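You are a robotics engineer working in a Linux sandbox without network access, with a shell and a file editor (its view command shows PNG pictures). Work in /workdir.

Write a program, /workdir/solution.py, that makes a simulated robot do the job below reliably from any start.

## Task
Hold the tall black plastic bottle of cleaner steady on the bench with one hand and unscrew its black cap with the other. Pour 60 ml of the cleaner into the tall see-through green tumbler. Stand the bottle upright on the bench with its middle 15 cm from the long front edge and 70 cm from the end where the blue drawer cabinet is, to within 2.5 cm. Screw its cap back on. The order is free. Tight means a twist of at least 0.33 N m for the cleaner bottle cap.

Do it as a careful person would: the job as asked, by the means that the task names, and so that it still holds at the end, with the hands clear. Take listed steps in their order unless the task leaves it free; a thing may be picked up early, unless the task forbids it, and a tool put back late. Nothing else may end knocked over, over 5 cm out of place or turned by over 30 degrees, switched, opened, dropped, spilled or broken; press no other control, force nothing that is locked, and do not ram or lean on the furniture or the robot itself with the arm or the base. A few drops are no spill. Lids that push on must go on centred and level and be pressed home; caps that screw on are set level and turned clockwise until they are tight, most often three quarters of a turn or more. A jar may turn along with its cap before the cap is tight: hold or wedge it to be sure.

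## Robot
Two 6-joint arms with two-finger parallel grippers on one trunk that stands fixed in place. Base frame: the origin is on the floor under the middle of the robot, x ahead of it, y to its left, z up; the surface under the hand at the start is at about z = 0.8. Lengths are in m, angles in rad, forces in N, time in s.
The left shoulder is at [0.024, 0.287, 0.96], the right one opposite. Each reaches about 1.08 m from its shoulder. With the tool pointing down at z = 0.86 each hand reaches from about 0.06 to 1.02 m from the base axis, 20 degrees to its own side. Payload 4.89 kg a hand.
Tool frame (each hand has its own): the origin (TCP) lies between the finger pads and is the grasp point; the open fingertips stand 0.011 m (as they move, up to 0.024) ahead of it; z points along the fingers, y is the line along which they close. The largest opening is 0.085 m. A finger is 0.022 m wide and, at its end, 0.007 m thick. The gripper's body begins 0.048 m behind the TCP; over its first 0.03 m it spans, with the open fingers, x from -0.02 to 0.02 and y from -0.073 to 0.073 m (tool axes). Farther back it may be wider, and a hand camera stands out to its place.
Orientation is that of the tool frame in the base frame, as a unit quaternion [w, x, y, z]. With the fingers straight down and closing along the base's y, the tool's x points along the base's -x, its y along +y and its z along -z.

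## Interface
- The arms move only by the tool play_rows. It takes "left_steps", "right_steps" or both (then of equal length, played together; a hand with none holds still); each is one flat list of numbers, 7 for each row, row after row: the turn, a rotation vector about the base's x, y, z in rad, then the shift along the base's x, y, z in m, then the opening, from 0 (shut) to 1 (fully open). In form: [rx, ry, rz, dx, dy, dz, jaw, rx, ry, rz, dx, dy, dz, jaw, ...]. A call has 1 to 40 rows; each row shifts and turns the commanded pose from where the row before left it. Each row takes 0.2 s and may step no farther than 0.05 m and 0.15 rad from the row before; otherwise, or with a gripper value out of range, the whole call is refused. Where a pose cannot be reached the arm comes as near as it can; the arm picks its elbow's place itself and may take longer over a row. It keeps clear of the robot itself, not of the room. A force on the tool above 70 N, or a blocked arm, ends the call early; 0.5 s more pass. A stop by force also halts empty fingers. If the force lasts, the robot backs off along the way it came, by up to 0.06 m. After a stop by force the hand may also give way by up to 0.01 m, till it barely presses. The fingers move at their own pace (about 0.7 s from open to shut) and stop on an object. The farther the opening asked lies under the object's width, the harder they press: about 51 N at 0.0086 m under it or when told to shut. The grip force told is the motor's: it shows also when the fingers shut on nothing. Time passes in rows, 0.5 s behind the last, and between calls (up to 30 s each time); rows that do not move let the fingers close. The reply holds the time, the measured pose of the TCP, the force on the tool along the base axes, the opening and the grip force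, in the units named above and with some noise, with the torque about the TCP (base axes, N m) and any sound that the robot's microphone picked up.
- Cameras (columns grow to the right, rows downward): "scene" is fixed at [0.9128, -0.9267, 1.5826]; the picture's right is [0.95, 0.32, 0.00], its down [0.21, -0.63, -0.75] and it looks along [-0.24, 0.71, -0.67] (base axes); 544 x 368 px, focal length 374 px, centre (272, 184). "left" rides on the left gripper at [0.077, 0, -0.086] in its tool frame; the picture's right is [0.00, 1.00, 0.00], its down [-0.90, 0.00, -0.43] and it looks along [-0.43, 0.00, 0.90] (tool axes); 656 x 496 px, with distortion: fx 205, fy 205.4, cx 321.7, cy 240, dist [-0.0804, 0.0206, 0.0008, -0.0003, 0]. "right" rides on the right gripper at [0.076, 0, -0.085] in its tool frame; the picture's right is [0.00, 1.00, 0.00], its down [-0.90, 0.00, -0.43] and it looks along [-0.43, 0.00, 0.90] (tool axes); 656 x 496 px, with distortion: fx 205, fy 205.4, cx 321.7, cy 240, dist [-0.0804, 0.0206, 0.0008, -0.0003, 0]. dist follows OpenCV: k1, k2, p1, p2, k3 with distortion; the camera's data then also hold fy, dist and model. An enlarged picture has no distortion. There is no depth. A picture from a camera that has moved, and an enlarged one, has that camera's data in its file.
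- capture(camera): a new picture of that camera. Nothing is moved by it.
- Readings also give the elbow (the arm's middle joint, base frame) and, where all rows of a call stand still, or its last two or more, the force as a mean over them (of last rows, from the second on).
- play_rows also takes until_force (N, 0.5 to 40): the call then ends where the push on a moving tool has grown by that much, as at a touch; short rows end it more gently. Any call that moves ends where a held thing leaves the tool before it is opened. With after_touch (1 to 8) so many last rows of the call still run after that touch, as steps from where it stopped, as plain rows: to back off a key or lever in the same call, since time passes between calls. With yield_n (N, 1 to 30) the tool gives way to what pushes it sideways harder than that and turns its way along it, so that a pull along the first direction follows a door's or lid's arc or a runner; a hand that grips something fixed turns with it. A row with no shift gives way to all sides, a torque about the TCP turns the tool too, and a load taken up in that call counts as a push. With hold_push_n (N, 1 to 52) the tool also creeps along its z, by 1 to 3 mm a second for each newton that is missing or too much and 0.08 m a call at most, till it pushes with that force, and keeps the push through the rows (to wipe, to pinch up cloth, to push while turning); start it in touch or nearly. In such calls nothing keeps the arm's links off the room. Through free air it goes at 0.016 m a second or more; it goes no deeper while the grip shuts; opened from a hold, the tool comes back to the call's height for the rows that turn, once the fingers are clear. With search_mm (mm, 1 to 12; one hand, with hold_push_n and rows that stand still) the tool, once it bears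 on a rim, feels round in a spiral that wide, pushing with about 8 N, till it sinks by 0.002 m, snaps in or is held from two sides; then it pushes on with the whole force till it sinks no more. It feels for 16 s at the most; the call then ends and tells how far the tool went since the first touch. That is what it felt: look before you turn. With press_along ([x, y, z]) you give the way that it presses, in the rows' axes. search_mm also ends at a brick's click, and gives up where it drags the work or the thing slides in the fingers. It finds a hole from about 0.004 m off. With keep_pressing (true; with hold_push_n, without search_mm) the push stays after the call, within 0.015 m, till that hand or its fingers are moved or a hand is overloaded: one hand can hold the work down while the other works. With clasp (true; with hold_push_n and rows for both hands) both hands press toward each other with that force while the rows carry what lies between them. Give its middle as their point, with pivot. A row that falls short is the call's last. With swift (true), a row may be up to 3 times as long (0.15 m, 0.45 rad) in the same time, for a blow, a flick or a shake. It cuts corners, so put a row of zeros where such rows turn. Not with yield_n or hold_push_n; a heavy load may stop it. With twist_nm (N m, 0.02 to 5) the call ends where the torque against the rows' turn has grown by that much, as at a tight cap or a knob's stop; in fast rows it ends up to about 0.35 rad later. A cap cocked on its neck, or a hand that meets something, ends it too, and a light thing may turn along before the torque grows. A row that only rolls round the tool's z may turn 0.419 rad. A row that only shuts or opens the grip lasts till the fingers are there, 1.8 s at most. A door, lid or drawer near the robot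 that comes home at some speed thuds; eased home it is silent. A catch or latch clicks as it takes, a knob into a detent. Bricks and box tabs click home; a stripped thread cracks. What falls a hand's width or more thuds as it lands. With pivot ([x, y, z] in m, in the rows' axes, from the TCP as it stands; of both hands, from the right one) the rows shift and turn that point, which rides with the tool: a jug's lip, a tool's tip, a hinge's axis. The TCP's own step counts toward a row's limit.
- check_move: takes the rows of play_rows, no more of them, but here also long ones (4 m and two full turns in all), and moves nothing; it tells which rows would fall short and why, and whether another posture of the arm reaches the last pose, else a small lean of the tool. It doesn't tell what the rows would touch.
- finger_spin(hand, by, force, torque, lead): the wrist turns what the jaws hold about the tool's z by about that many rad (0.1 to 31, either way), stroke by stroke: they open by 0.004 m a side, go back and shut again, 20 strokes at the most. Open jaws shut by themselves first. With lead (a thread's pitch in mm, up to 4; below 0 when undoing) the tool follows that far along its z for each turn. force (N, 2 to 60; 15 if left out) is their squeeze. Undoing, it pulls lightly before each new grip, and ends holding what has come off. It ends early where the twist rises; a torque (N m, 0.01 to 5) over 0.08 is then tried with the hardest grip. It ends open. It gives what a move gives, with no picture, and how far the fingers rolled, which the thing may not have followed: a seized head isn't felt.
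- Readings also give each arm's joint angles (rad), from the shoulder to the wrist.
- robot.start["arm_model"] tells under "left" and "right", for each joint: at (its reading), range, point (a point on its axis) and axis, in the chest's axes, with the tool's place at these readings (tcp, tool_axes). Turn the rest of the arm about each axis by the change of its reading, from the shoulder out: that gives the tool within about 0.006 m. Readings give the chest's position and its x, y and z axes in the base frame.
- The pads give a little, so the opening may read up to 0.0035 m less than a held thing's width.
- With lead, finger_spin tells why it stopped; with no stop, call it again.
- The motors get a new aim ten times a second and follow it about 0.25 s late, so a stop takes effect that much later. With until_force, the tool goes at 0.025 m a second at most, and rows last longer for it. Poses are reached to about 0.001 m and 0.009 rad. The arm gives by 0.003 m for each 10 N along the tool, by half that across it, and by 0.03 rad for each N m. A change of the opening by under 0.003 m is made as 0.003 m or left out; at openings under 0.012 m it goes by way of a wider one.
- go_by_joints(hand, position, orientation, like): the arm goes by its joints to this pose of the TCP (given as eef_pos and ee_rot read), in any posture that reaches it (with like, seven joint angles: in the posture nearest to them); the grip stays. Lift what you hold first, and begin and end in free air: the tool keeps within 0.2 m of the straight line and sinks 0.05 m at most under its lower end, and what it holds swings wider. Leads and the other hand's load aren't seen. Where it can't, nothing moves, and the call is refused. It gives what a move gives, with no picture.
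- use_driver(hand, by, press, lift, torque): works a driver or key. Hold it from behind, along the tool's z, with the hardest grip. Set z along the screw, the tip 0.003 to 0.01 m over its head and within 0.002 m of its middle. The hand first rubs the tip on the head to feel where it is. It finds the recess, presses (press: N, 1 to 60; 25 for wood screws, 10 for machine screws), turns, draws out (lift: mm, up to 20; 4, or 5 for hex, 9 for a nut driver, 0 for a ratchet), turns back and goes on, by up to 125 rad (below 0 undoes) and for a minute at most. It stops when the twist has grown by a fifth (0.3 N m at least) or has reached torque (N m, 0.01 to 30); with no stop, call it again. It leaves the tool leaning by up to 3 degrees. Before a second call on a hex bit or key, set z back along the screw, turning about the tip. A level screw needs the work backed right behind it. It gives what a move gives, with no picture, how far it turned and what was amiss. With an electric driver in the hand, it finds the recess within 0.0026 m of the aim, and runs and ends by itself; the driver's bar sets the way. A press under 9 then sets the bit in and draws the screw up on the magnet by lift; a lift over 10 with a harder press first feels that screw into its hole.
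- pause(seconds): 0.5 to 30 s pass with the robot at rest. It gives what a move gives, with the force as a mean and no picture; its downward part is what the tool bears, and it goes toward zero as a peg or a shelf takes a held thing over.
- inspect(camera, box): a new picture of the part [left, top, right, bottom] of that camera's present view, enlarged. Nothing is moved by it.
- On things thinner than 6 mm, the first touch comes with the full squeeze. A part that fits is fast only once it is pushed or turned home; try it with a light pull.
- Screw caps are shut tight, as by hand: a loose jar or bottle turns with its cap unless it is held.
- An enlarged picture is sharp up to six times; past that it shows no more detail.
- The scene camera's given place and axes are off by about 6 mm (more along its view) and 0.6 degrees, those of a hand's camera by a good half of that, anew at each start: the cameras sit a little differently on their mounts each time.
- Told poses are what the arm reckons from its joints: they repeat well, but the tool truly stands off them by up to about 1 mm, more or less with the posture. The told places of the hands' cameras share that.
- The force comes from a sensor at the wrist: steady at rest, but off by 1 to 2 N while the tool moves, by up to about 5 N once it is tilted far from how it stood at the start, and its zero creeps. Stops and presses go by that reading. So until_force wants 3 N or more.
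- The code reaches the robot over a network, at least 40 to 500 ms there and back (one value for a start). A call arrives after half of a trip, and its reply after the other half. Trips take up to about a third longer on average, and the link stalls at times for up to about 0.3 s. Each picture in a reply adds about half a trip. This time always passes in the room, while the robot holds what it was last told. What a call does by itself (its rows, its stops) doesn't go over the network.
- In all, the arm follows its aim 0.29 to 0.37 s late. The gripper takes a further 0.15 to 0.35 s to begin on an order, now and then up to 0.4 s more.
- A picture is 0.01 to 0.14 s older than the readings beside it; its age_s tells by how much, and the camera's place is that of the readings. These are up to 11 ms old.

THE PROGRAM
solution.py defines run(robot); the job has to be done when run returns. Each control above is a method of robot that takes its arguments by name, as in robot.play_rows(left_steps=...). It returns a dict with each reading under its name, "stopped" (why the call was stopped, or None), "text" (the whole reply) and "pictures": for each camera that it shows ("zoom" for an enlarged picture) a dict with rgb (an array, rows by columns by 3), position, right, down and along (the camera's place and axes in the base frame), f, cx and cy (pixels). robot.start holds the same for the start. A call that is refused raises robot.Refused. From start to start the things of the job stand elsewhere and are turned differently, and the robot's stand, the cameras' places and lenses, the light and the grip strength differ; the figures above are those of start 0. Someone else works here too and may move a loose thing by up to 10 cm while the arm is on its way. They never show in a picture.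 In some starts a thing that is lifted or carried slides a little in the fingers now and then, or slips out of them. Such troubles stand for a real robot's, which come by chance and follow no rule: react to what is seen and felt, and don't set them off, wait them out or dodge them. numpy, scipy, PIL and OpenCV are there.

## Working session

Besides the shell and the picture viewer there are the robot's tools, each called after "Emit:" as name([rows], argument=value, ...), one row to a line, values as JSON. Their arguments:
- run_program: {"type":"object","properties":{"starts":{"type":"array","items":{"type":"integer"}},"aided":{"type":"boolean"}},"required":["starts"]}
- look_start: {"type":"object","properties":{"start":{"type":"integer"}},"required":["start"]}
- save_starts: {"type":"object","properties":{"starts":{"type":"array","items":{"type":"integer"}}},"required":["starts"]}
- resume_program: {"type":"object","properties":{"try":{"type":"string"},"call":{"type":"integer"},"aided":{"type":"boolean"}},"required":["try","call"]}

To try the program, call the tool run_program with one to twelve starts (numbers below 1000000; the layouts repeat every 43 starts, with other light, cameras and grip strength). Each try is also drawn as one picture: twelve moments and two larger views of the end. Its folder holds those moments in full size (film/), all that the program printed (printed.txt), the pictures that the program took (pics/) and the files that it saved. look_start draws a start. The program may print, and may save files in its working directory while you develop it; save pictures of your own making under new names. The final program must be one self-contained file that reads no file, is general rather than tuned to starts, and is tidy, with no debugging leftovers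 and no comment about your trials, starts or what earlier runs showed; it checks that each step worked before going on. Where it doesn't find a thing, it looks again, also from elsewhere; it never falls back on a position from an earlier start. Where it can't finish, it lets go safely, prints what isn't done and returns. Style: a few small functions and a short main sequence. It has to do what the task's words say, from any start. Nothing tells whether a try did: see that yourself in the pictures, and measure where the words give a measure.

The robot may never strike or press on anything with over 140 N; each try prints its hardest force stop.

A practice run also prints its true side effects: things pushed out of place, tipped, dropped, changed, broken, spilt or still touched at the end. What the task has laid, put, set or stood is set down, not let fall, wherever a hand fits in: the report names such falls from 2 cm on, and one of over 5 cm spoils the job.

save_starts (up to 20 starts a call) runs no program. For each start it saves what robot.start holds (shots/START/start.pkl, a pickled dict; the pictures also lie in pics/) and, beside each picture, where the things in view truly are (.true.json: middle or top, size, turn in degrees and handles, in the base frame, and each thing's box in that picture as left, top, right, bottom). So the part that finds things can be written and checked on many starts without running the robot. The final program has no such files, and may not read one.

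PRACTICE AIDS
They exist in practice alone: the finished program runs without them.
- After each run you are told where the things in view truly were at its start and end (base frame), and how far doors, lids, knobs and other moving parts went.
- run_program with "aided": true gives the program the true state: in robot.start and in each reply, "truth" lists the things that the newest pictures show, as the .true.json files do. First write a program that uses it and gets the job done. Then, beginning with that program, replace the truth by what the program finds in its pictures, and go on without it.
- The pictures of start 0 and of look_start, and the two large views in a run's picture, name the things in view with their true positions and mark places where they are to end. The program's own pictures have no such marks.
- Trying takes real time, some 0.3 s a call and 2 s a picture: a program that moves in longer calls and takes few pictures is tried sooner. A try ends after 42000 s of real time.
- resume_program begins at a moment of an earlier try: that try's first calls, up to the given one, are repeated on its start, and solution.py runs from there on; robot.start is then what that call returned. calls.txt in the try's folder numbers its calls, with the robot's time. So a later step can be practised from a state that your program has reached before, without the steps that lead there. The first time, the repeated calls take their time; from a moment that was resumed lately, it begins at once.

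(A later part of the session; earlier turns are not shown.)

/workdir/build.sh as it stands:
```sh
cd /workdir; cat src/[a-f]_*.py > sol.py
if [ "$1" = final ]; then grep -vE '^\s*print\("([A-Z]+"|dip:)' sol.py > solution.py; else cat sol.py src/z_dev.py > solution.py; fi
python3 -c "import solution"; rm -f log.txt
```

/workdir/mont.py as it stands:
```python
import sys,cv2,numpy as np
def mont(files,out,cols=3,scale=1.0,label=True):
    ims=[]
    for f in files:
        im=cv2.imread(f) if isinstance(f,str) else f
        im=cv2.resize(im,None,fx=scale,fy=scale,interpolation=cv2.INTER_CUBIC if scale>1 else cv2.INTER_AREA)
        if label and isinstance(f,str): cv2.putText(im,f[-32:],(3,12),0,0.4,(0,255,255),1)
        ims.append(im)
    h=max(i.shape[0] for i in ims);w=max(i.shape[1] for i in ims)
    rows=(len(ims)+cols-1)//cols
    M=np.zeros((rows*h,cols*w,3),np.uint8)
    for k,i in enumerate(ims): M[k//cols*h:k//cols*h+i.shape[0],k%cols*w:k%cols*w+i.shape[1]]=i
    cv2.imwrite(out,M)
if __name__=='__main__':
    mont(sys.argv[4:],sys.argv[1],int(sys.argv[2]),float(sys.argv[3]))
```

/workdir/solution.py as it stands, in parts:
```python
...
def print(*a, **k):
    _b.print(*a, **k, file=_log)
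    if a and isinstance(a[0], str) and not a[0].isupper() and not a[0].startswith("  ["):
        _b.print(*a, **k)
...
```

```bash
cd /workdir; cat src/f_steps.py
```

```text
# ---------------------------------------------------------------- finding things

def find_goal(rig):
    """Measure the bench's front edge and cabinet end from above its corner; returns the bottle's place."""
    rough = [front_edge(rig.robot.start["pictures"][hand]) for hand in ("left", "right")]
    x, y = np.mean([edge[1] for edge in rough if edge] or [0.35]) + 0.14, -0.6
    for _ in range(6):
        rig.move("right", np.array([x, y, 1.12]), from_above(0))
        pic = rig.look("right")
        front = front_edge(pic)
        end = front and end_edge(pic, front)
        print("EDGES", front, end)
        if not end:
            x, y = x + (0 if front else 0.04), max(y - 0.12, -0.9)
            continue
        corner = np.linalg.solve([front[0], end[0]], [front[1], end[1]])
        if abs(y - corner[1] - 0.1) < 0.07:
            rig.move("right", np.array([x, min(y + 0.55, -0.25), 1.12]))
            front = front_edge(rig.look("right")) or front
            print("MIDDLE", front)
            return at_height(np.linalg.solve([front[0], end[0]], [front[1] + FROM_FRONT, end[1] + FROM_END]), BENCH_Z)
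        x, y = corner + [0.14, 0.1]
    raise Failure("the bench's corner was not found")


def search_tumbler(rig, views, middle, reach):
    """Look round middle from one pose of the left hand after another; returns the middle of the tumbler's rim."""
    for position, axes in views:
        rig.move("left", position, axes, step=0.02, swing=0.06)
        for spot in spot_rims(rig.look("left", drum(middle, reach)), middle, reach, 4):
            pic = rig.look("left", drum(spot, 0.045, 0.07))
            rim, score = fit_rim(pic, spot, 0.012)
            print("RIM", spot, rim, score, greenness(pic, rim))
            if score > 0.45 and greenness(pic, rim) > 0.01:
                return rim
    raise Failure("the tumbler was not found")


def find_tumbler(rig, goal):
    """Turn the left hand to its sideways posture and search the back of the bench with it."""
    views = [(np.array([0.62, y, 1.15]), from_side(yaw, 0.35)) for y, yaw in ((0.32, -0.4), (0.2, -0.1), (0.25, -0.8))]
    rig.call("go_by_joints", hand="left", position=views[0][0].tolist(), like=[-0.2, 0, 0, 2.0, 0.3, -1.1, 0],
             orientation=np.roll(Rotation.from_matrix(views[0][1]).as_quat(), 1).tolist())
    rig.aim["left"] = views[0]
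    rim = search_tumbler(rig, views, at_height(goal + [0.4, 0.25, 0], BENCH_Z + RIM_HEIGHT), 0.24)
    rig.move("left", np.array([0.6, 0.42, 1.1]), from_side(-0.2))
    return rim


def find_bottle(rig, shape):
    """The foot of the SHUT or OPEN bottle, on which two pictures from above agree."""
    pics = []
    for x, y in ((0.5, -0.25), (0.5, -0.05), (0.6, -0.2), (0.45, 0.05), (0.55, -0.35)):
        rig.move("right", np.array([x, y, 1.17]), from_above(0))
        pics = pics[-1:] + [rig.look("right")]
        for spot in spot_bottle(pics) if len(pics) == 2 else []:
            (other, first), (foot, second) = (fit_standing(pic, shape, spot, 0.03) for pic in pics)
            print("FOUND", other, first, foot, second)
            if first + second > 0.85 and np.linalg.norm(foot - other) < 0.015:
                return foot
    raise Failure("the bottle was not found standing")


def find_cap(rig, goal):
    """The foot of the loose cap on the bare front of the bench, on which two pictures from above agree."""
    for aside in (-0.1, -0.3, 0.05, -0.45):
        middle = goal + aside * np.array([0, 1, 0])
        move_over(rig, middle + LOOK_HEIGHT * UP)
        spot, first = fit_standing(rig.look("right"), LOOSE_CAP, middle, 0.14)
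        move_over(rig, spot + 0.2 * UP)
        foot, second = fit_standing(rig.look("right"), LOOSE_CAP, spot, 0.03)
        print("LOOSE", spot, first, foot, second)
        if min(first, second) > 0.28 and np.linalg.norm(foot - spot) < 0.008:
            return foot
    raise Failure("the cap was not found on the bench")


def see_bottle(rig, shape, guess):
    """The standing bottle's foot, as the right camera shows it near guess; or None."""
    foot, score = fit_standing(rig.look("right"), shape, guess, 0.03)
    print("BOTTLE", foot, score)
    return foot if score > 0.25 else None


def see_mouth(rig):
    """The middle of the held bottle's mouth in the left tool's axes."""
    for _ in range(2):
        here, axes = rig.pose("left")
        guess = here + axes @ MOUTH
        mouth, score = fit_neck(rig.look("left", drum(guess, 0.035, 0.035, 0.035)), guess, axes[:, [1, 2, 0]])
        print("MOUTH", (mouth - here) @ axes, score)
        if score > 0.45 and rig.holds("left"):
            return (mouth - here) @ axes
        rig.shift("left", 0.02 * UP)
    raise Slip("the bottle's neck is not where it should be in the left hand")


# ---------------------------------------------------------------- bringing the bottle

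def centre_over_bottle(rig, foot):
    """Look down on the bottle from two sides, which also gives the right camera's own error. Returns its foot."""
    sides = from_above(CAP_YAW - 2.4), from_above(CAP_YAW)
    for _ in range(5):
        seen = []
        for axes in sides:
            rig.move("right", foot + LOOK_HEIGHT * UP, axes, swing=0.14)
            seen.append(see_bottle(rig, SHUT, foot))
        if seen[0] is None or seen[1] is None:
            foot = find_bottle(rig, SHUT)
            continue
        error = np.append(np.linalg.solve((sides[0] - sides[1])[:2, :2], (seen[0] - seen[1])[:2]), 0)
        print("ERROR", error)
        if np.linalg.norm(error) < 0.012 and np.linalg.norm(seen[1] - foot) < 0.025:
            rig.camera_error["right"] += error
            return seen[1] - sides[1] @ error
        foot = seen[1]
    raise Failure("the bottle's place could not be measured")


def take_by_cap(rig, foot):
    """Come down over the standing bottle and close the right hand on its cap; false if it is not there."""
    for height in (0.205, CAP_GRIP):
        touched = rig.feel("right", foot + height * UP, 4)
        seen = see_bottle(rig, SHUT, foot)
        if touched or seen is None or np.linalg.norm(seen - foot) > 0.008:
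            return False
    rig.grip("right", 0)
    return rig.holds("right")


def bring_bottle(rig, goal):
    """Carry the shut bottle by its cap to the goal and hand it to the left hand. Returns about how much it holds."""
    for _ in range(5):
        rig.grip("right", CAP_OPENING)
        rig.move("right", at_height(rig.aim["right"][0], BENCH_Z + 0.32), step=0.012)
        foot = centre_over_bottle(rig, find_bottle(rig, SHUT))
        tare = rig.load("right")
        if not take_by_cap(rig, foot):
            continue
        try:
            rig.shift("right", 0.016 * UP, step=0.006)
            volume = (rig.load("right") - tare) / 9.81 * 1000 - EMPTY_GRAMS
            rig.move("right", goal + (CAP_GRIP + 0.016) * UP, step=0.015)
            rig.feel("right", goal + (CAP_GRIP - 0.012) * UP, 5)
            print("SET", rig.pose("right")[0], volume)
            rig.move("left", body_grip(goal, 0.13)[0] + [0.05, 0.05, 0.12], from_side(HOLD_YAW))
            if rig.holds("right") and volume > AMOUNT and take_by_body(rig, SHUT, goal, 0.008):
                rig.grip("right", 0.048)
                return volume
        except Slip as slip:
            print(f"Taking the bottle again: {slip}.")
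    raise Failure("the bottle could not be carried to its place")


# ---------------------------------------------------------------- holding it

def body_grip(foot, back=0.0):
    """The left hand's pose on the standing bottle's body, or so far back from it."""
    axes = from_side(HOLD_YAW)
    return foot + BOTTLE_HEIGHT * UP - axes @ (MOUTH + [0, 0, back]), axes


def upright(rig):
    """Whether the left hand is turned so that a bottle in it is upright."""
    return rig.aim["left"][1][2, 0] > 0.99


def look_down(rig, shape, guess):
    """The foot of the bottle, seen from straight above; it is looked for near guess first."""
    for _ in range(5):
        move_over(rig, guess + LOOK_HEIGHT * UP)
        foot = see_bottle(rig, shape, guess)
        if foot is not None and np.linalg.norm(foot - guess) < 0.015:
            return foot
        guess = find_bottle(rig, shape) if foot is None else foot
    raise Failure("the bottle's place could not be measured")


def let_off(rig, hand):
    """Open the hand and draw it back."""
    rig.grip(hand, CAP_OPENING if hand == "right" else FULL_OPENING)
    rig.shift(hand, -0.12 * rig.aim[hand][1][:, 2], step=0.015)


def take_by_body(rig, shape, foot, within):
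    """Close the left hand round the bottle, if the right camera still shows it that near foot; true if it holds."""
    rig.move("left", *body_grip(foot, 0.12), step=0.03)
    rig.move("left", *body_grip(foot, 0.07), step=0.02)
    seen = see_bottle(rig, shape, foot)
    if seen is not None and np.linalg.norm(seen - foot) < within:
        rig.move("left", *body_grip(foot), step=0.005)
        rig.grip("left", BODY_OPENING)
        if rig.holds("left"):
            return True
        rig.grip("left", FULL_OPENING)
    rig.move("left", *body_grip(foot, 0.12), step=0.015)
    return False


def take_standing(rig, foot):
    """Take the open bottle that stands near foot with the left hand, guided by the right camera."""
    for _ in range(4):
        foot = look_down(rig, OPEN, foot)
        if take_by_body(rig, OPEN, foot, 0.005):
            return
    raise Failure("the left hand could not take the bottle")


def held_foot(rig):
    """Where the bottle's foot is, if it has not slid in the left hand."""
    here, axes = rig.aim["left"]
    return here + axes @ (MOUTH - [BOTTLE_HEIGHT, 0, 0])


def lift_bottle(rig):
    rig.move("left", at_height(rig.aim["left"][0], CARRY_Z), step=0.008)


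def stand_bottle(rig, goal):
    """Stand the open bottle at the goal; it is let go and taken afresh, so that it is flat on the bench."""
    grip, axes = body_grip(goal)
    for _ in range(5):
        print("STAND", held_foot(rig) - goal)
        if rig.holds("left") and np.linalg.norm(held_foot(rig) - goal) < 0.01:
            return
        try:
            if rig.holds("left"):
                cap_aside(rig, goal)
                lift_bottle(rig)
                rig.move("left", at_height(grip, CARRY_Z), axes, step=0.02, swing=0.05)
                rig.feel("left", grip - 0.02 * UP, 6)
        except Slip as slip:
            print(f"Taking the bottle again: {slip}.")
        if not upright(rig):
            raise Failure("the bottle has fallen out of the hand")
        foot = at_height(held_foot(rig), BENCH_Z)
        let_off(rig, "left")
        take_standing(rig, foot)
    raise Failure("the bottle could not be stood at its place")


# ---------------------------------------------------------------- the cap

def roll_back(rig):
    """Undo the right wrist's roll, the way round that its joint allows."""
    joints = rig.now["right_joint angles"]
    here, axes = rig.aim["right"]
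    rig.play("right", [(here, axes @ turned(UP, k / 16 * (joints[0] - CAP_YAW - joints[6]))) for k in range(1, 17)])


def spin_off(rig, seat):
    """Unscrew the cap and lift it clear of the neck."""
    for _ in range(3):
        rig.spin(-12, 1.5)
        if abs(rig.width("right") - 2 * CAP[0][0]) < 0.004:
            rig.jaw["right"] = 0.0
            rig.move("right", seat + 0.03 * UP, step=0.008)
            roll_back(rig)
            return
    raise Failure("the cap does not come off")


def move_over(rig, position):
    """Move the right hand, fingers down. If the cap drops out of it on the way, it goes on empty."""
    try:
        rig.move("right", position, from_above(CAP_YAW), step=0.02)
    except Slip as slip:
        print(f"The cap has to be picked up: {slip}.")
        rig.move("right", position, from_above(CAP_YAW), step=0.02)


def cap_aside(rig, foot):
    move_over(rig, foot + [0, -0.18, CAP_GRIP + 0.03])


def unscrew(rig, foot):
    """Take the cap off the bottle that the left hand holds, and keep it aside."""
    rig.move("right", foot + CAP_GRIP * UP, step=0.004)
    spin_off(rig, foot + CAP_GRIP * UP)
    cap_aside(rig, foot)


def fetch_cap(rig, goal):
    """Pick the cap up from the bench, with the bottle out of the way."""
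    if upright(rig) and rig.holds("left"):
        cap_aside(rig, goal)
        lift_bottle(rig)
        rig.move("left", at_height(goal + [0.05, 0.32, 0], CARRY_Z), step=0.015)
    for _ in range(4):
        rig.grip("right", CAP_OPENING)
        foot = find_cap(rig, goal)
        move_over(rig, foot + 0.05 * UP)
        if not rig.feel("right", foot + LOOSE_CAP_GRIP * UP, 4):
            rig.grip("right", 0)
        move_over(rig, foot + (CAP_GRIP + 0.03) * UP)
        cap_aside(rig, goal)
        if rig.holds("right"):
            return
    raise Failure("the cap could not be picked up")


def roll_cap(rig, middle):
    """Pinch the cap by its faces with the left hand, roll it half a turn about middle and take it back."""
    grip = middle + (CAP_GRIP - np.mean(CAP, 0)[1]) * UP
    rig.move("right", grip, from_above(HOLD_YAW + np.pi), step=0.02)
    rig.move("left", middle, step=0.01)
    rig.grip("left", 0)
    let_off(rig, "right")
    for tilt in (0, np.pi / 2):
        rig.move("left", middle, from_side(HOLD_YAW, tilt=tilt))
    rig.move("right", grip, step=0.01)
    rig.grip("right", 0)


def turn_cap_over(rig):
    """Leave the bottle standing while both hands turn the cap over."""
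    foot = held_foot(rig)
    middle = foot + [0.1, 0.2, 0.19]
    apart = middle - 0.1 * from_side(HOLD_YAW)[:, 2]
    let_off(rig, "left")
    rig.move("left", apart, from_side(HOLD_YAW, tilt=-np.pi / 2), step=0.02)
    rig.grip("left", 0.045)
    try:
        roll_cap(rig, middle)
    except Slip as slip:
        print(f"The cap has to be picked up: {slip}.")
    rig.grip("left", 0.045)
    rig.move("left", apart, step=0.01)
    cap_aside(rig, foot)
    rig.move("left", apart, from_side(HOLD_YAW))
    rig.grip("left", FULL_OPENING)
    take_standing(rig, foot)


def held_sideways(rig):
    """Whether the cap, eased off a little, meets the neck when it is moved to either side."""
    here, axes = rig.pose("right")
    pushes = []
    for side in (0, 0.005, -0.005):
        rig.move("right", here + 0.002 * UP + side * axes[:, 0], step=0.003)
        pushes.append(rig.now["right_ft_force"] @ axes[:, 0])
    rig.move("right", here, step=0.003)
    print("SIDEWAYS", np.round(pushes, 1))
    return pushes[2] - pushes[1] > 4.5


def seat_cap(rig, seat):
    """Set the cap on the neck by feel, from one start after another; true once it is on."""
    for offset in (0, *circle(0.004, 4)):
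        rig.move("right", seat + offset + 0.025 * UP, from_above(CAP_YAW), step=0.008)
        rig.play("right", [rig.aim["right"]] * 12, hold_push_n=6, search_mm=7)
        print("SEATED", rig.pose("right")[0] - seat, np.zeros(3) + offset)
        if held_sideways(rig):
            return True
        rig.move("right", at_height(rig.aim["right"][0], seat[2] + 0.025), step=0.008)
    return False


def screw_on(rig):
    """Seat the cap, let it settle level and turn it; true once it is tight. One that will not seat is turned over."""
    seat = held_foot(rig) + CAP_GRIP * UP
    if not seat_cap(rig, seat):
        turn_cap_over(rig)
        return False
    rig.grip("right", 0.048)
    rig.move("right", seat + 0.003 * UP, from_above(CAP_YAW), step=0.005)
    reply = rig.spin(12, TWIST)
    if rig.width("right") < 0.043:
        rig.shift("right", 0.03 * UP)
    elif "torque asked" in (reply["stopped"] or "") and abs(reply["fingers rolled"]) > 3.5:
        rig.grip("right", CAP_OPENING)
        return True
    else:
        spin_off(rig, seat)
    return False


def stand_and_close(rig, goal):
    """Stand the bottle at the goal and screw its cap on, which is picked up first if it has dropped."""
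    for _ in range(6):
        try:
            if not rig.holds("right"):
                fetch_cap(rig, goal)
            stand_bottle(rig, goal)
            if rig.holds("right") and screw_on(rig):
                return
        except Slip as slip:
            print(f"Trying again: {slip}.")
    raise Failure("the cap could not be screwed on")


# ---------------------------------------------------------------- pouring

def pour_pose(rim, mouth, tilt, lift=0.0):
    """The left hand's pose that has the bottle's lip just over the tumbler at this tilt."""
    axes = from_side(POUR_YAW, tilt=tilt)
    lip = rim + LIP_BACK * from_side(POUR_YAW)[:, 1] + (lip_height(tilt) + lift) * UP
    return lip - axes @ (mouth - [0, NECK_RADIUS, 0]), axes


def face_tumbler(rig, rim):
    """Carry the bottle upright to well in front of the tumbler and look for it again. Returns its rim."""
    lift_bottle(rig)
    views = [(at_height(rim + [-0.3, aside, 0], CARRY_Z), from_side(POUR_YAW)) for aside in (0, -0.12, 0.1)]
    return search_tumbler(rig, views, rim, 0.14)


def aim_lip(rig, rim, rest):
    """Bring the lip down over the tumbler by sight, at a tilt that does not pour yet. Returns rim and mouth."""
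    for _ in range(4):
        mouth = MOUTH
        for lift in (0.06, 0.02):
            rig.move("left", *pour_pose(rim, mouth, rest, lift), step=0.012, swing=0.04)
            mouth = see_mouth(rig)
            seen, score = fit_rim(rig.look("left", drum(rim, 0.045, 0.06, 0.01)), rim, 0.02)
            print("NEAR", seen, score)
            if score < 0.33:
                break
            rim = seen
        else:
            rig.move("left", *pour_pose(rim, mouth, rest), step=0.006)
            return rim, mouth
        rim = face_tumbler(rig, rim)
    raise Failure("the lip could not be brought over the tumbler")


def gauge(rig, rim):
    """Back away, to see the liquid's surface at the flat angle where it shines, and read the amount."""
    rig.shift("left", from_side(POUR_YAW) @ [0, 0.05, -0.17], step=0.015)
    for _ in range(2):
        rig.call("pause", seconds=3)
        level = read_level(rig.look("left", drum(rim, 0.032, 0.095, 0.01)), rim)
        if level is not None:
            return level
        rig.shift("left", from_side(POUR_YAW) @ [0, 0.015, -0.05], step=0.015)
    return None


def reach_tumbler(rig, goal, rim, rest):
    """Get the lip over the tumbler; a bottle that slips on the way is stood down and taken again."""
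    for _ in range(4):
        try:
            return aim_lip(rig, face_tumbler(rig, rim) if upright(rig) else rim, rest)
        except Slip as slip:
            print(f"Taking the bottle again: {slip}.")
            stand_bottle(rig, goal)
            cap_aside(rig, goal)
    raise Failure("the bottle keeps slipping")


def pour(rig, goal, rim, volume):
    """Pour in brisk dips; the level after each tells how full the bottle really is. Returns the amount poured."""
    rest = min(tilt_for(volume, 0) - 0.12, 1.35)
    poured, most = 0.0, 30
    for _ in range(7):
        rim, mouth = reach_tumbler(rig, goal, rim, rest)
        tilts = plan_dip(volume, rest, min(AMOUNT - 0.5 - poured, most))
        stopped = rig.play("left", [pour_pose(rim, mouth, tilt) for tilt in tilts[[0, 0, 0, *range(len(tilts))]]])
        if stopped:
            raise Failure(f"the pour was stopped: {stopped}")
        rig.call("pause", seconds=3)
        level = gauge(rig, rim)
        print("DIP", [round(volume, 1), np.round(tilts, 4).tolist(), round(outflow(volume, tilts), 1), level])
        print("dip: volume", round(volume), "expected", round(outflow(volume, tilts), 1), "level", level)
        if level is None and poured:
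            raise Failure("the level in the tumbler cannot be read")
        level, most = (14.0, 28) if level is None else (level, 42)
        if level > AMOUNT - 3.5:
            return level
        gain, poured = max(level - poured, 1), level
        volume = solve(lambda before: outflow(before, tilts), gain, volume - 100, volume + 100) - gain
    raise Failure(f"only {poured:.0f} ml came out")


# ---------------------------------------------------------------- the job

def set_down(rig, hand):
    """Set down what the hand still holds in the air, open it and take it clear."""
    here = rig.aim[hand][0]
    if rig.holds(hand) and hand == "right":
        cap_aside(rig, at_height(here, BENCH_Z))
        rig.feel(hand, at_height(rig.aim[hand][0], BENCH_Z + 0.015), 5)
    elif rig.holds(hand) and here[2] > BENCH_Z + BODY_GRIP + 0.003:
        if not upright(rig):
            rig.move(hand, at_height(here - [0.2, 0, 0], CARRY_Z), from_side(POUR_YAW), step=0.015, swing=0.05)
        rig.feel(hand, at_height(rig.aim[hand][0], BENCH_Z + 0.03), 5)
    let_off(rig, hand)


def let_go(rig):
    for hand in ("right", "left"):
        try:
            set_down(rig, hand)
        except (Failure, rig.robot.Refused) as trouble:
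            print(f"The {hand} hand could not get clear: {trouble}.")


def leave_in_place(rig, goal):
    """Let go and see that the shut bottle stands at the goal; if not, carry it there again."""
    for _ in range(3):
        let_go(rig)
        if np.linalg.norm(look_down(rig, SHUT, goal) - goal) < 0.015:
            rig.shift("right", 0.08 * UP)
            return
        bring_bottle(rig, goal)
    raise Failure("the bottle does not stay at its place")


def run(robot):
    rig = Rig(robot)
    undone = ["unscrewing the cap", "pouring 60 ml", "screwing the cap on", "leaving the bottle at its place"]
    try:
        goal = find_goal(rig)
        print("GOAL", goal)
        rim = find_tumbler(rig, goal)
        volume = bring_bottle(rig, goal)
        unscrew(rig, goal)
        undone.remove("unscrewing the cap")
        try:
            print(f"Poured {pour(rig, goal, rim, volume):.0f} ml.")
            undone.remove("pouring 60 ml")
        except Failure as trouble:
            print(f"Trouble: {trouble}.")
        stand_and_close(rig, goal)
        undone.remove("screwing the cap on")
        leave_in_place(rig, goal)
        undone.remove("leaving the bottle at its place")
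    except (Failure, robot.Refused) as trouble:
        print(f"Trouble: {trouble}.")
        let_go(rig)
    print("Not done: " + ", ".join(undone) + "." if undone else "Done.")
```

```bash
cd /workdir; ls runs | tail -20; grep -h '^BOTTLE' runs/03[0-6]_*/log.txt | awk '{print $NF}' | sort -g | awk '{printf "%.2f ", $1}' | fold -w 200 | head -8; echo; cat rep2.py; cat lv.py; ls runs/036_* | head -40
```

```text
029_start36
029_start37
030_start28
031_start31
032_start32
033_start32
034_start32
035_start37
036_start38
036_start39
036_start40
036_start41
036_start42
036_start44
036_start45
036_start61
036_start67
036_start71
036_start74
036_start75
0.09 0.29 0.34 0.34 0.35 0.35 0.35 0.35 0.37 0.41 0.41 0.41 0.41 0.42 0.42 0.42 0.43 0.45 0.45 0.47 0.47 0.49 0.50 0.50 0.51 0.52 0.52 0.52 0.53 0.53 0.53 0.54 0.54 0.54 0.54 0.55 0.55 0.55 0.55 0.56 
0.56 0.56 0.56 0.56 0.56 0.56 0.56 0.57 0.57 0.57 0.57 0.57 0.57 0.57 0.57 0.57 0.58 0.58 0.58 0.58 0.58 0.58 0.59 0.59 0.59 0.59 0.59 0.59 0.59 0.59 0.59 0.59 0.59 0.60 0.60 0.60 0.60 0.60 0.60 0.60 
0.61 0.61 0.61 0.61 0.61 0.61 0.62 0.62 0.62 0.62 0.62 0.63 0.63 0.63 0.63 0.63 0.63 0.64 0.64 0.64 0.64 0.64 0.64 0.64 0.65 0.65 0.66 0.66 0.66 0.66 0.66 0.66 0.67 0.67 0.67 0.67 0.68 0.68 0.68 0.68 
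0.69 0.69 0.70 0.70 0.70 0.71 0.71 0.71 0.71 0.72 
"""rep2.py pattern : short summary of runs"""
import glob,re,sys,numpy as np
for d in sorted(glob.glob(sys.argv[1]),key=lambda s:(s.split('_')[0],int(s.split('start')[1]))):
    L=open(d+'/log.txt').read()
    f=lambda pat:re.findall(pat,L,re.M)
    v=lambda s:np.round(np.array(s.split(),float)*1000).astype(int).tolist()
    side=[round(float(s.split()[2])-float(s.split()[1]),1) for s in f(r'^SIDEWAYS \[(.*?)\]')]
    print(d[5:],'dips',[(int(a),int(float(b)),c[:4]) for a,b,c in f(r'^dip: volume (\d+) expected (\S+) level (\S+)')],'seat',[v(a) for a in f(r'^SEATED \[(.*?)\]')],side,'spin',f(r'^SPIN .*? (-?\d+\.\d+) \['),'B',[round(float(x),2) for x in f(r'^BOTTLE .*\] (\S+)')],[x[:28] for x in f(r'^(?:Taking the bottle again: |Trouble|Not|The )(.*)')])
"""lv.py out rundirs... : last gauge picture of each run, rectified, with the 60 ml ring (yellow ticks) and the reading"""
from t7 import *
from mont import mont
import re
ims=[]
for d in sys.argv[2:]:
    its=list(items(d,'LEVEL'))
    if not its: continue
    n,(p,r),l=its[-1]
    nums=[float(x) for x in re.findall(r'-?\d+\.?\d*(?:e-?\d+)?',l)]
    ml,score,rim=nums[0],nums[1],np.array(nums[2:5])+np.array(nums[5:8])
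    dd=rim-p['position'];dd[2]=0;dd/=np.linalg.norm(dd);rr=np.array([dd[1],-dd[0],0])
    res=0.00025
    U,Z=np.meshgrid(np.arange(-0.032,0.032,res),np.arange(0.012,-0.1,-res))
    uv=project(p,rim+U[...,None]*rr+Z[...,None]*UP).astype(np.float32)
    im=cv2.remap(p['rgb'][:,:,::-1],uv[...,0],uv[...,1],cv2.INTER_CUBIC)
    im=(255*(im/255.)**0.7).astype(np.uint8)
    for v in (50,60,70):
        dep=solve(millilitres,v,0.01,0.085); z=dep+TUMBLER_INSIDE[0][1]-RIM_HEIGHT
        y=int((0.012-z)/res)
        for x0 in (0,im.shape[1]-22): cv2.line(im,(x0,y),(x0+22,y),(0,255,255) if v==60 else (0,0,255),1)
    cv2.putText(im,f"{d.split('start')[-1]}: {ml:.1f} ({score:.2f})",(3,440),0,0.6,(255,255,255),2)
    ims.append(im)
mont(ims,sys.argv[1],min(6,len(ims)),1.0)
runs/036_start38:
calls.txt
film.png
log.txt
p10.pkl
p105.pkl
p108.pkl
p111.pkl
p112.pkl
p114.pkl
p115.pkl
p121.pkl
p123.pkl
p124.pkl
p126.pkl
p127.pkl
p133.pkl
p141.pkl
p144.pkl
p15.pkl
p162.pkl
p17.pkl
p19.pkl
p2.pkl
p21.pkl
p4.pkl
p47.pkl
p49.pkl
p6.pkl
p81.pkl
p9.pkl
p92.pkl
p93.pkl
p95.pkl
p96.pkl
p98.pkl
p99.pkl
printed.txt
solution.py
```

```bash
cd /workdir; sed -i 's/return foot if score > 0.25 else None/return foot if score > 0.21 else None/' src/f_steps.py; sh build.sh final; wc -l solution.py; grep -n 'print(' solution.py; awk 'length>120{print FILENAME": "FNR": "length}' solution.py
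cat > lint.py <<'E'
import ast,sys
src=open('solution.py').read(); t=ast.parse(src)
names=[n.id for n in ast.walk(t) if isinstance(n,ast.Name) and isinstance(n.ctx,ast.Load)]+[n.attr for n in ast.walk(t) if isinstance(n,ast.Attribute)]
for n in ast.walk(t):
    if isinstance(n,(ast.FunctionDef,ast.ClassDef)) and n.name not in names and n.name not in('run','__init__'): print('unused def',n.name)
for n in t.body:
    if isinstance(n,ast.Assign):
        for x in ast.walk(n):
            if isinstance(x,ast.Name) and isinstance(x.ctx,ast.Store) and x.id not in names: print('unused const',x.id)
    if isinstance(n,(ast.Import,ast.ImportFrom)):
        for a in n.names:
            if (a.asname or a.name) not in names: print('unused import',a.name)
for f in ast.walk(t):
    if isinstance(f,ast.FunctionDef):
        st={x.id for x in ast.walk(f) if isinstance(x,ast.Name) and isinstance(x.ctx,ast.Store)}|{a.arg for a in f.args.args}
        ld={x.id for x in ast.walk(f) if isinstance(x,ast.Name) and isinstance(x.ctx,ast.Load)}
        for v in st-ld-{'_','self'}: print('unused local',f.name,v)
print(sorted([(f.end_lineno-f.lineno+1,f.name) for f in ast.walk(t) if isinstance(f,ast.FunctionDef)])[-8:], sum(isinstance(f,ast.FunctionDef) for f in ast.walk(t)))
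E
python3 lint.py; ls runs/036_start38; cat runs/036_start38/printed.txt | tail -20
```

```text
1007 solution.py
634:            print(f"Taking the bottle again: {slip}.")
715:            print(f"Taking the bottle again: {slip}.")
750:        print(f"The cap has to be picked up: {slip}.")
808:        print(f"The cap has to be picked up: {slip}.")
868:            print(f"Trying again: {slip}.")
924:            print(f"Taking the bottle again: {slip}.")
972:            print(f"The {hand} hand could not get clear: {trouble}.")
996:            print(f"Poured {pour(rig, goal, rim, volume):.0f} ml.")
999:            print(f"Trouble: {trouble}.")
1005:        print(f"Trouble: {trouble}.")
1007:    print("Not done: " + ", ".join(undone) + "." if undone else "Done.")
[(17, 'fetch_cap'), (17, 'screw_on'), (18, 'turn_cap_over'), (19, 'find_goal'), (20, 'pour'), (20, 'stand_bottle'), (21, 'bring_bottle'), (22, 'run')] 98
calls.txt
film.png
log.txt
p10.pkl
p105.pkl
p108.pkl
p111.pkl
p112.pkl
p114.pkl
p115.pkl
p121.pkl
p123.pkl
p124.pkl
p126.pkl
p127.pkl
p133.pkl
p141.pkl
p144.pkl
p15.pkl
p162.pkl
p17.pkl
p19.pkl
p2.pkl
p21.pkl
p4.pkl
p47.pkl
p49.pkl
p6.pkl
p81.pkl
p9.pkl
p92.pkl
p93.pkl
p95.pkl
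p96.pkl
p98.pkl
p99.pkl
printed.txt
solution.py
dip: volume 265 expected 30.0 level None
dip: volume 223 expected 28.0 level 56.09817030620936
dip: volume 203 expected 3.4 level 58.79233751207622
Poured 59 ml.
Done.
```

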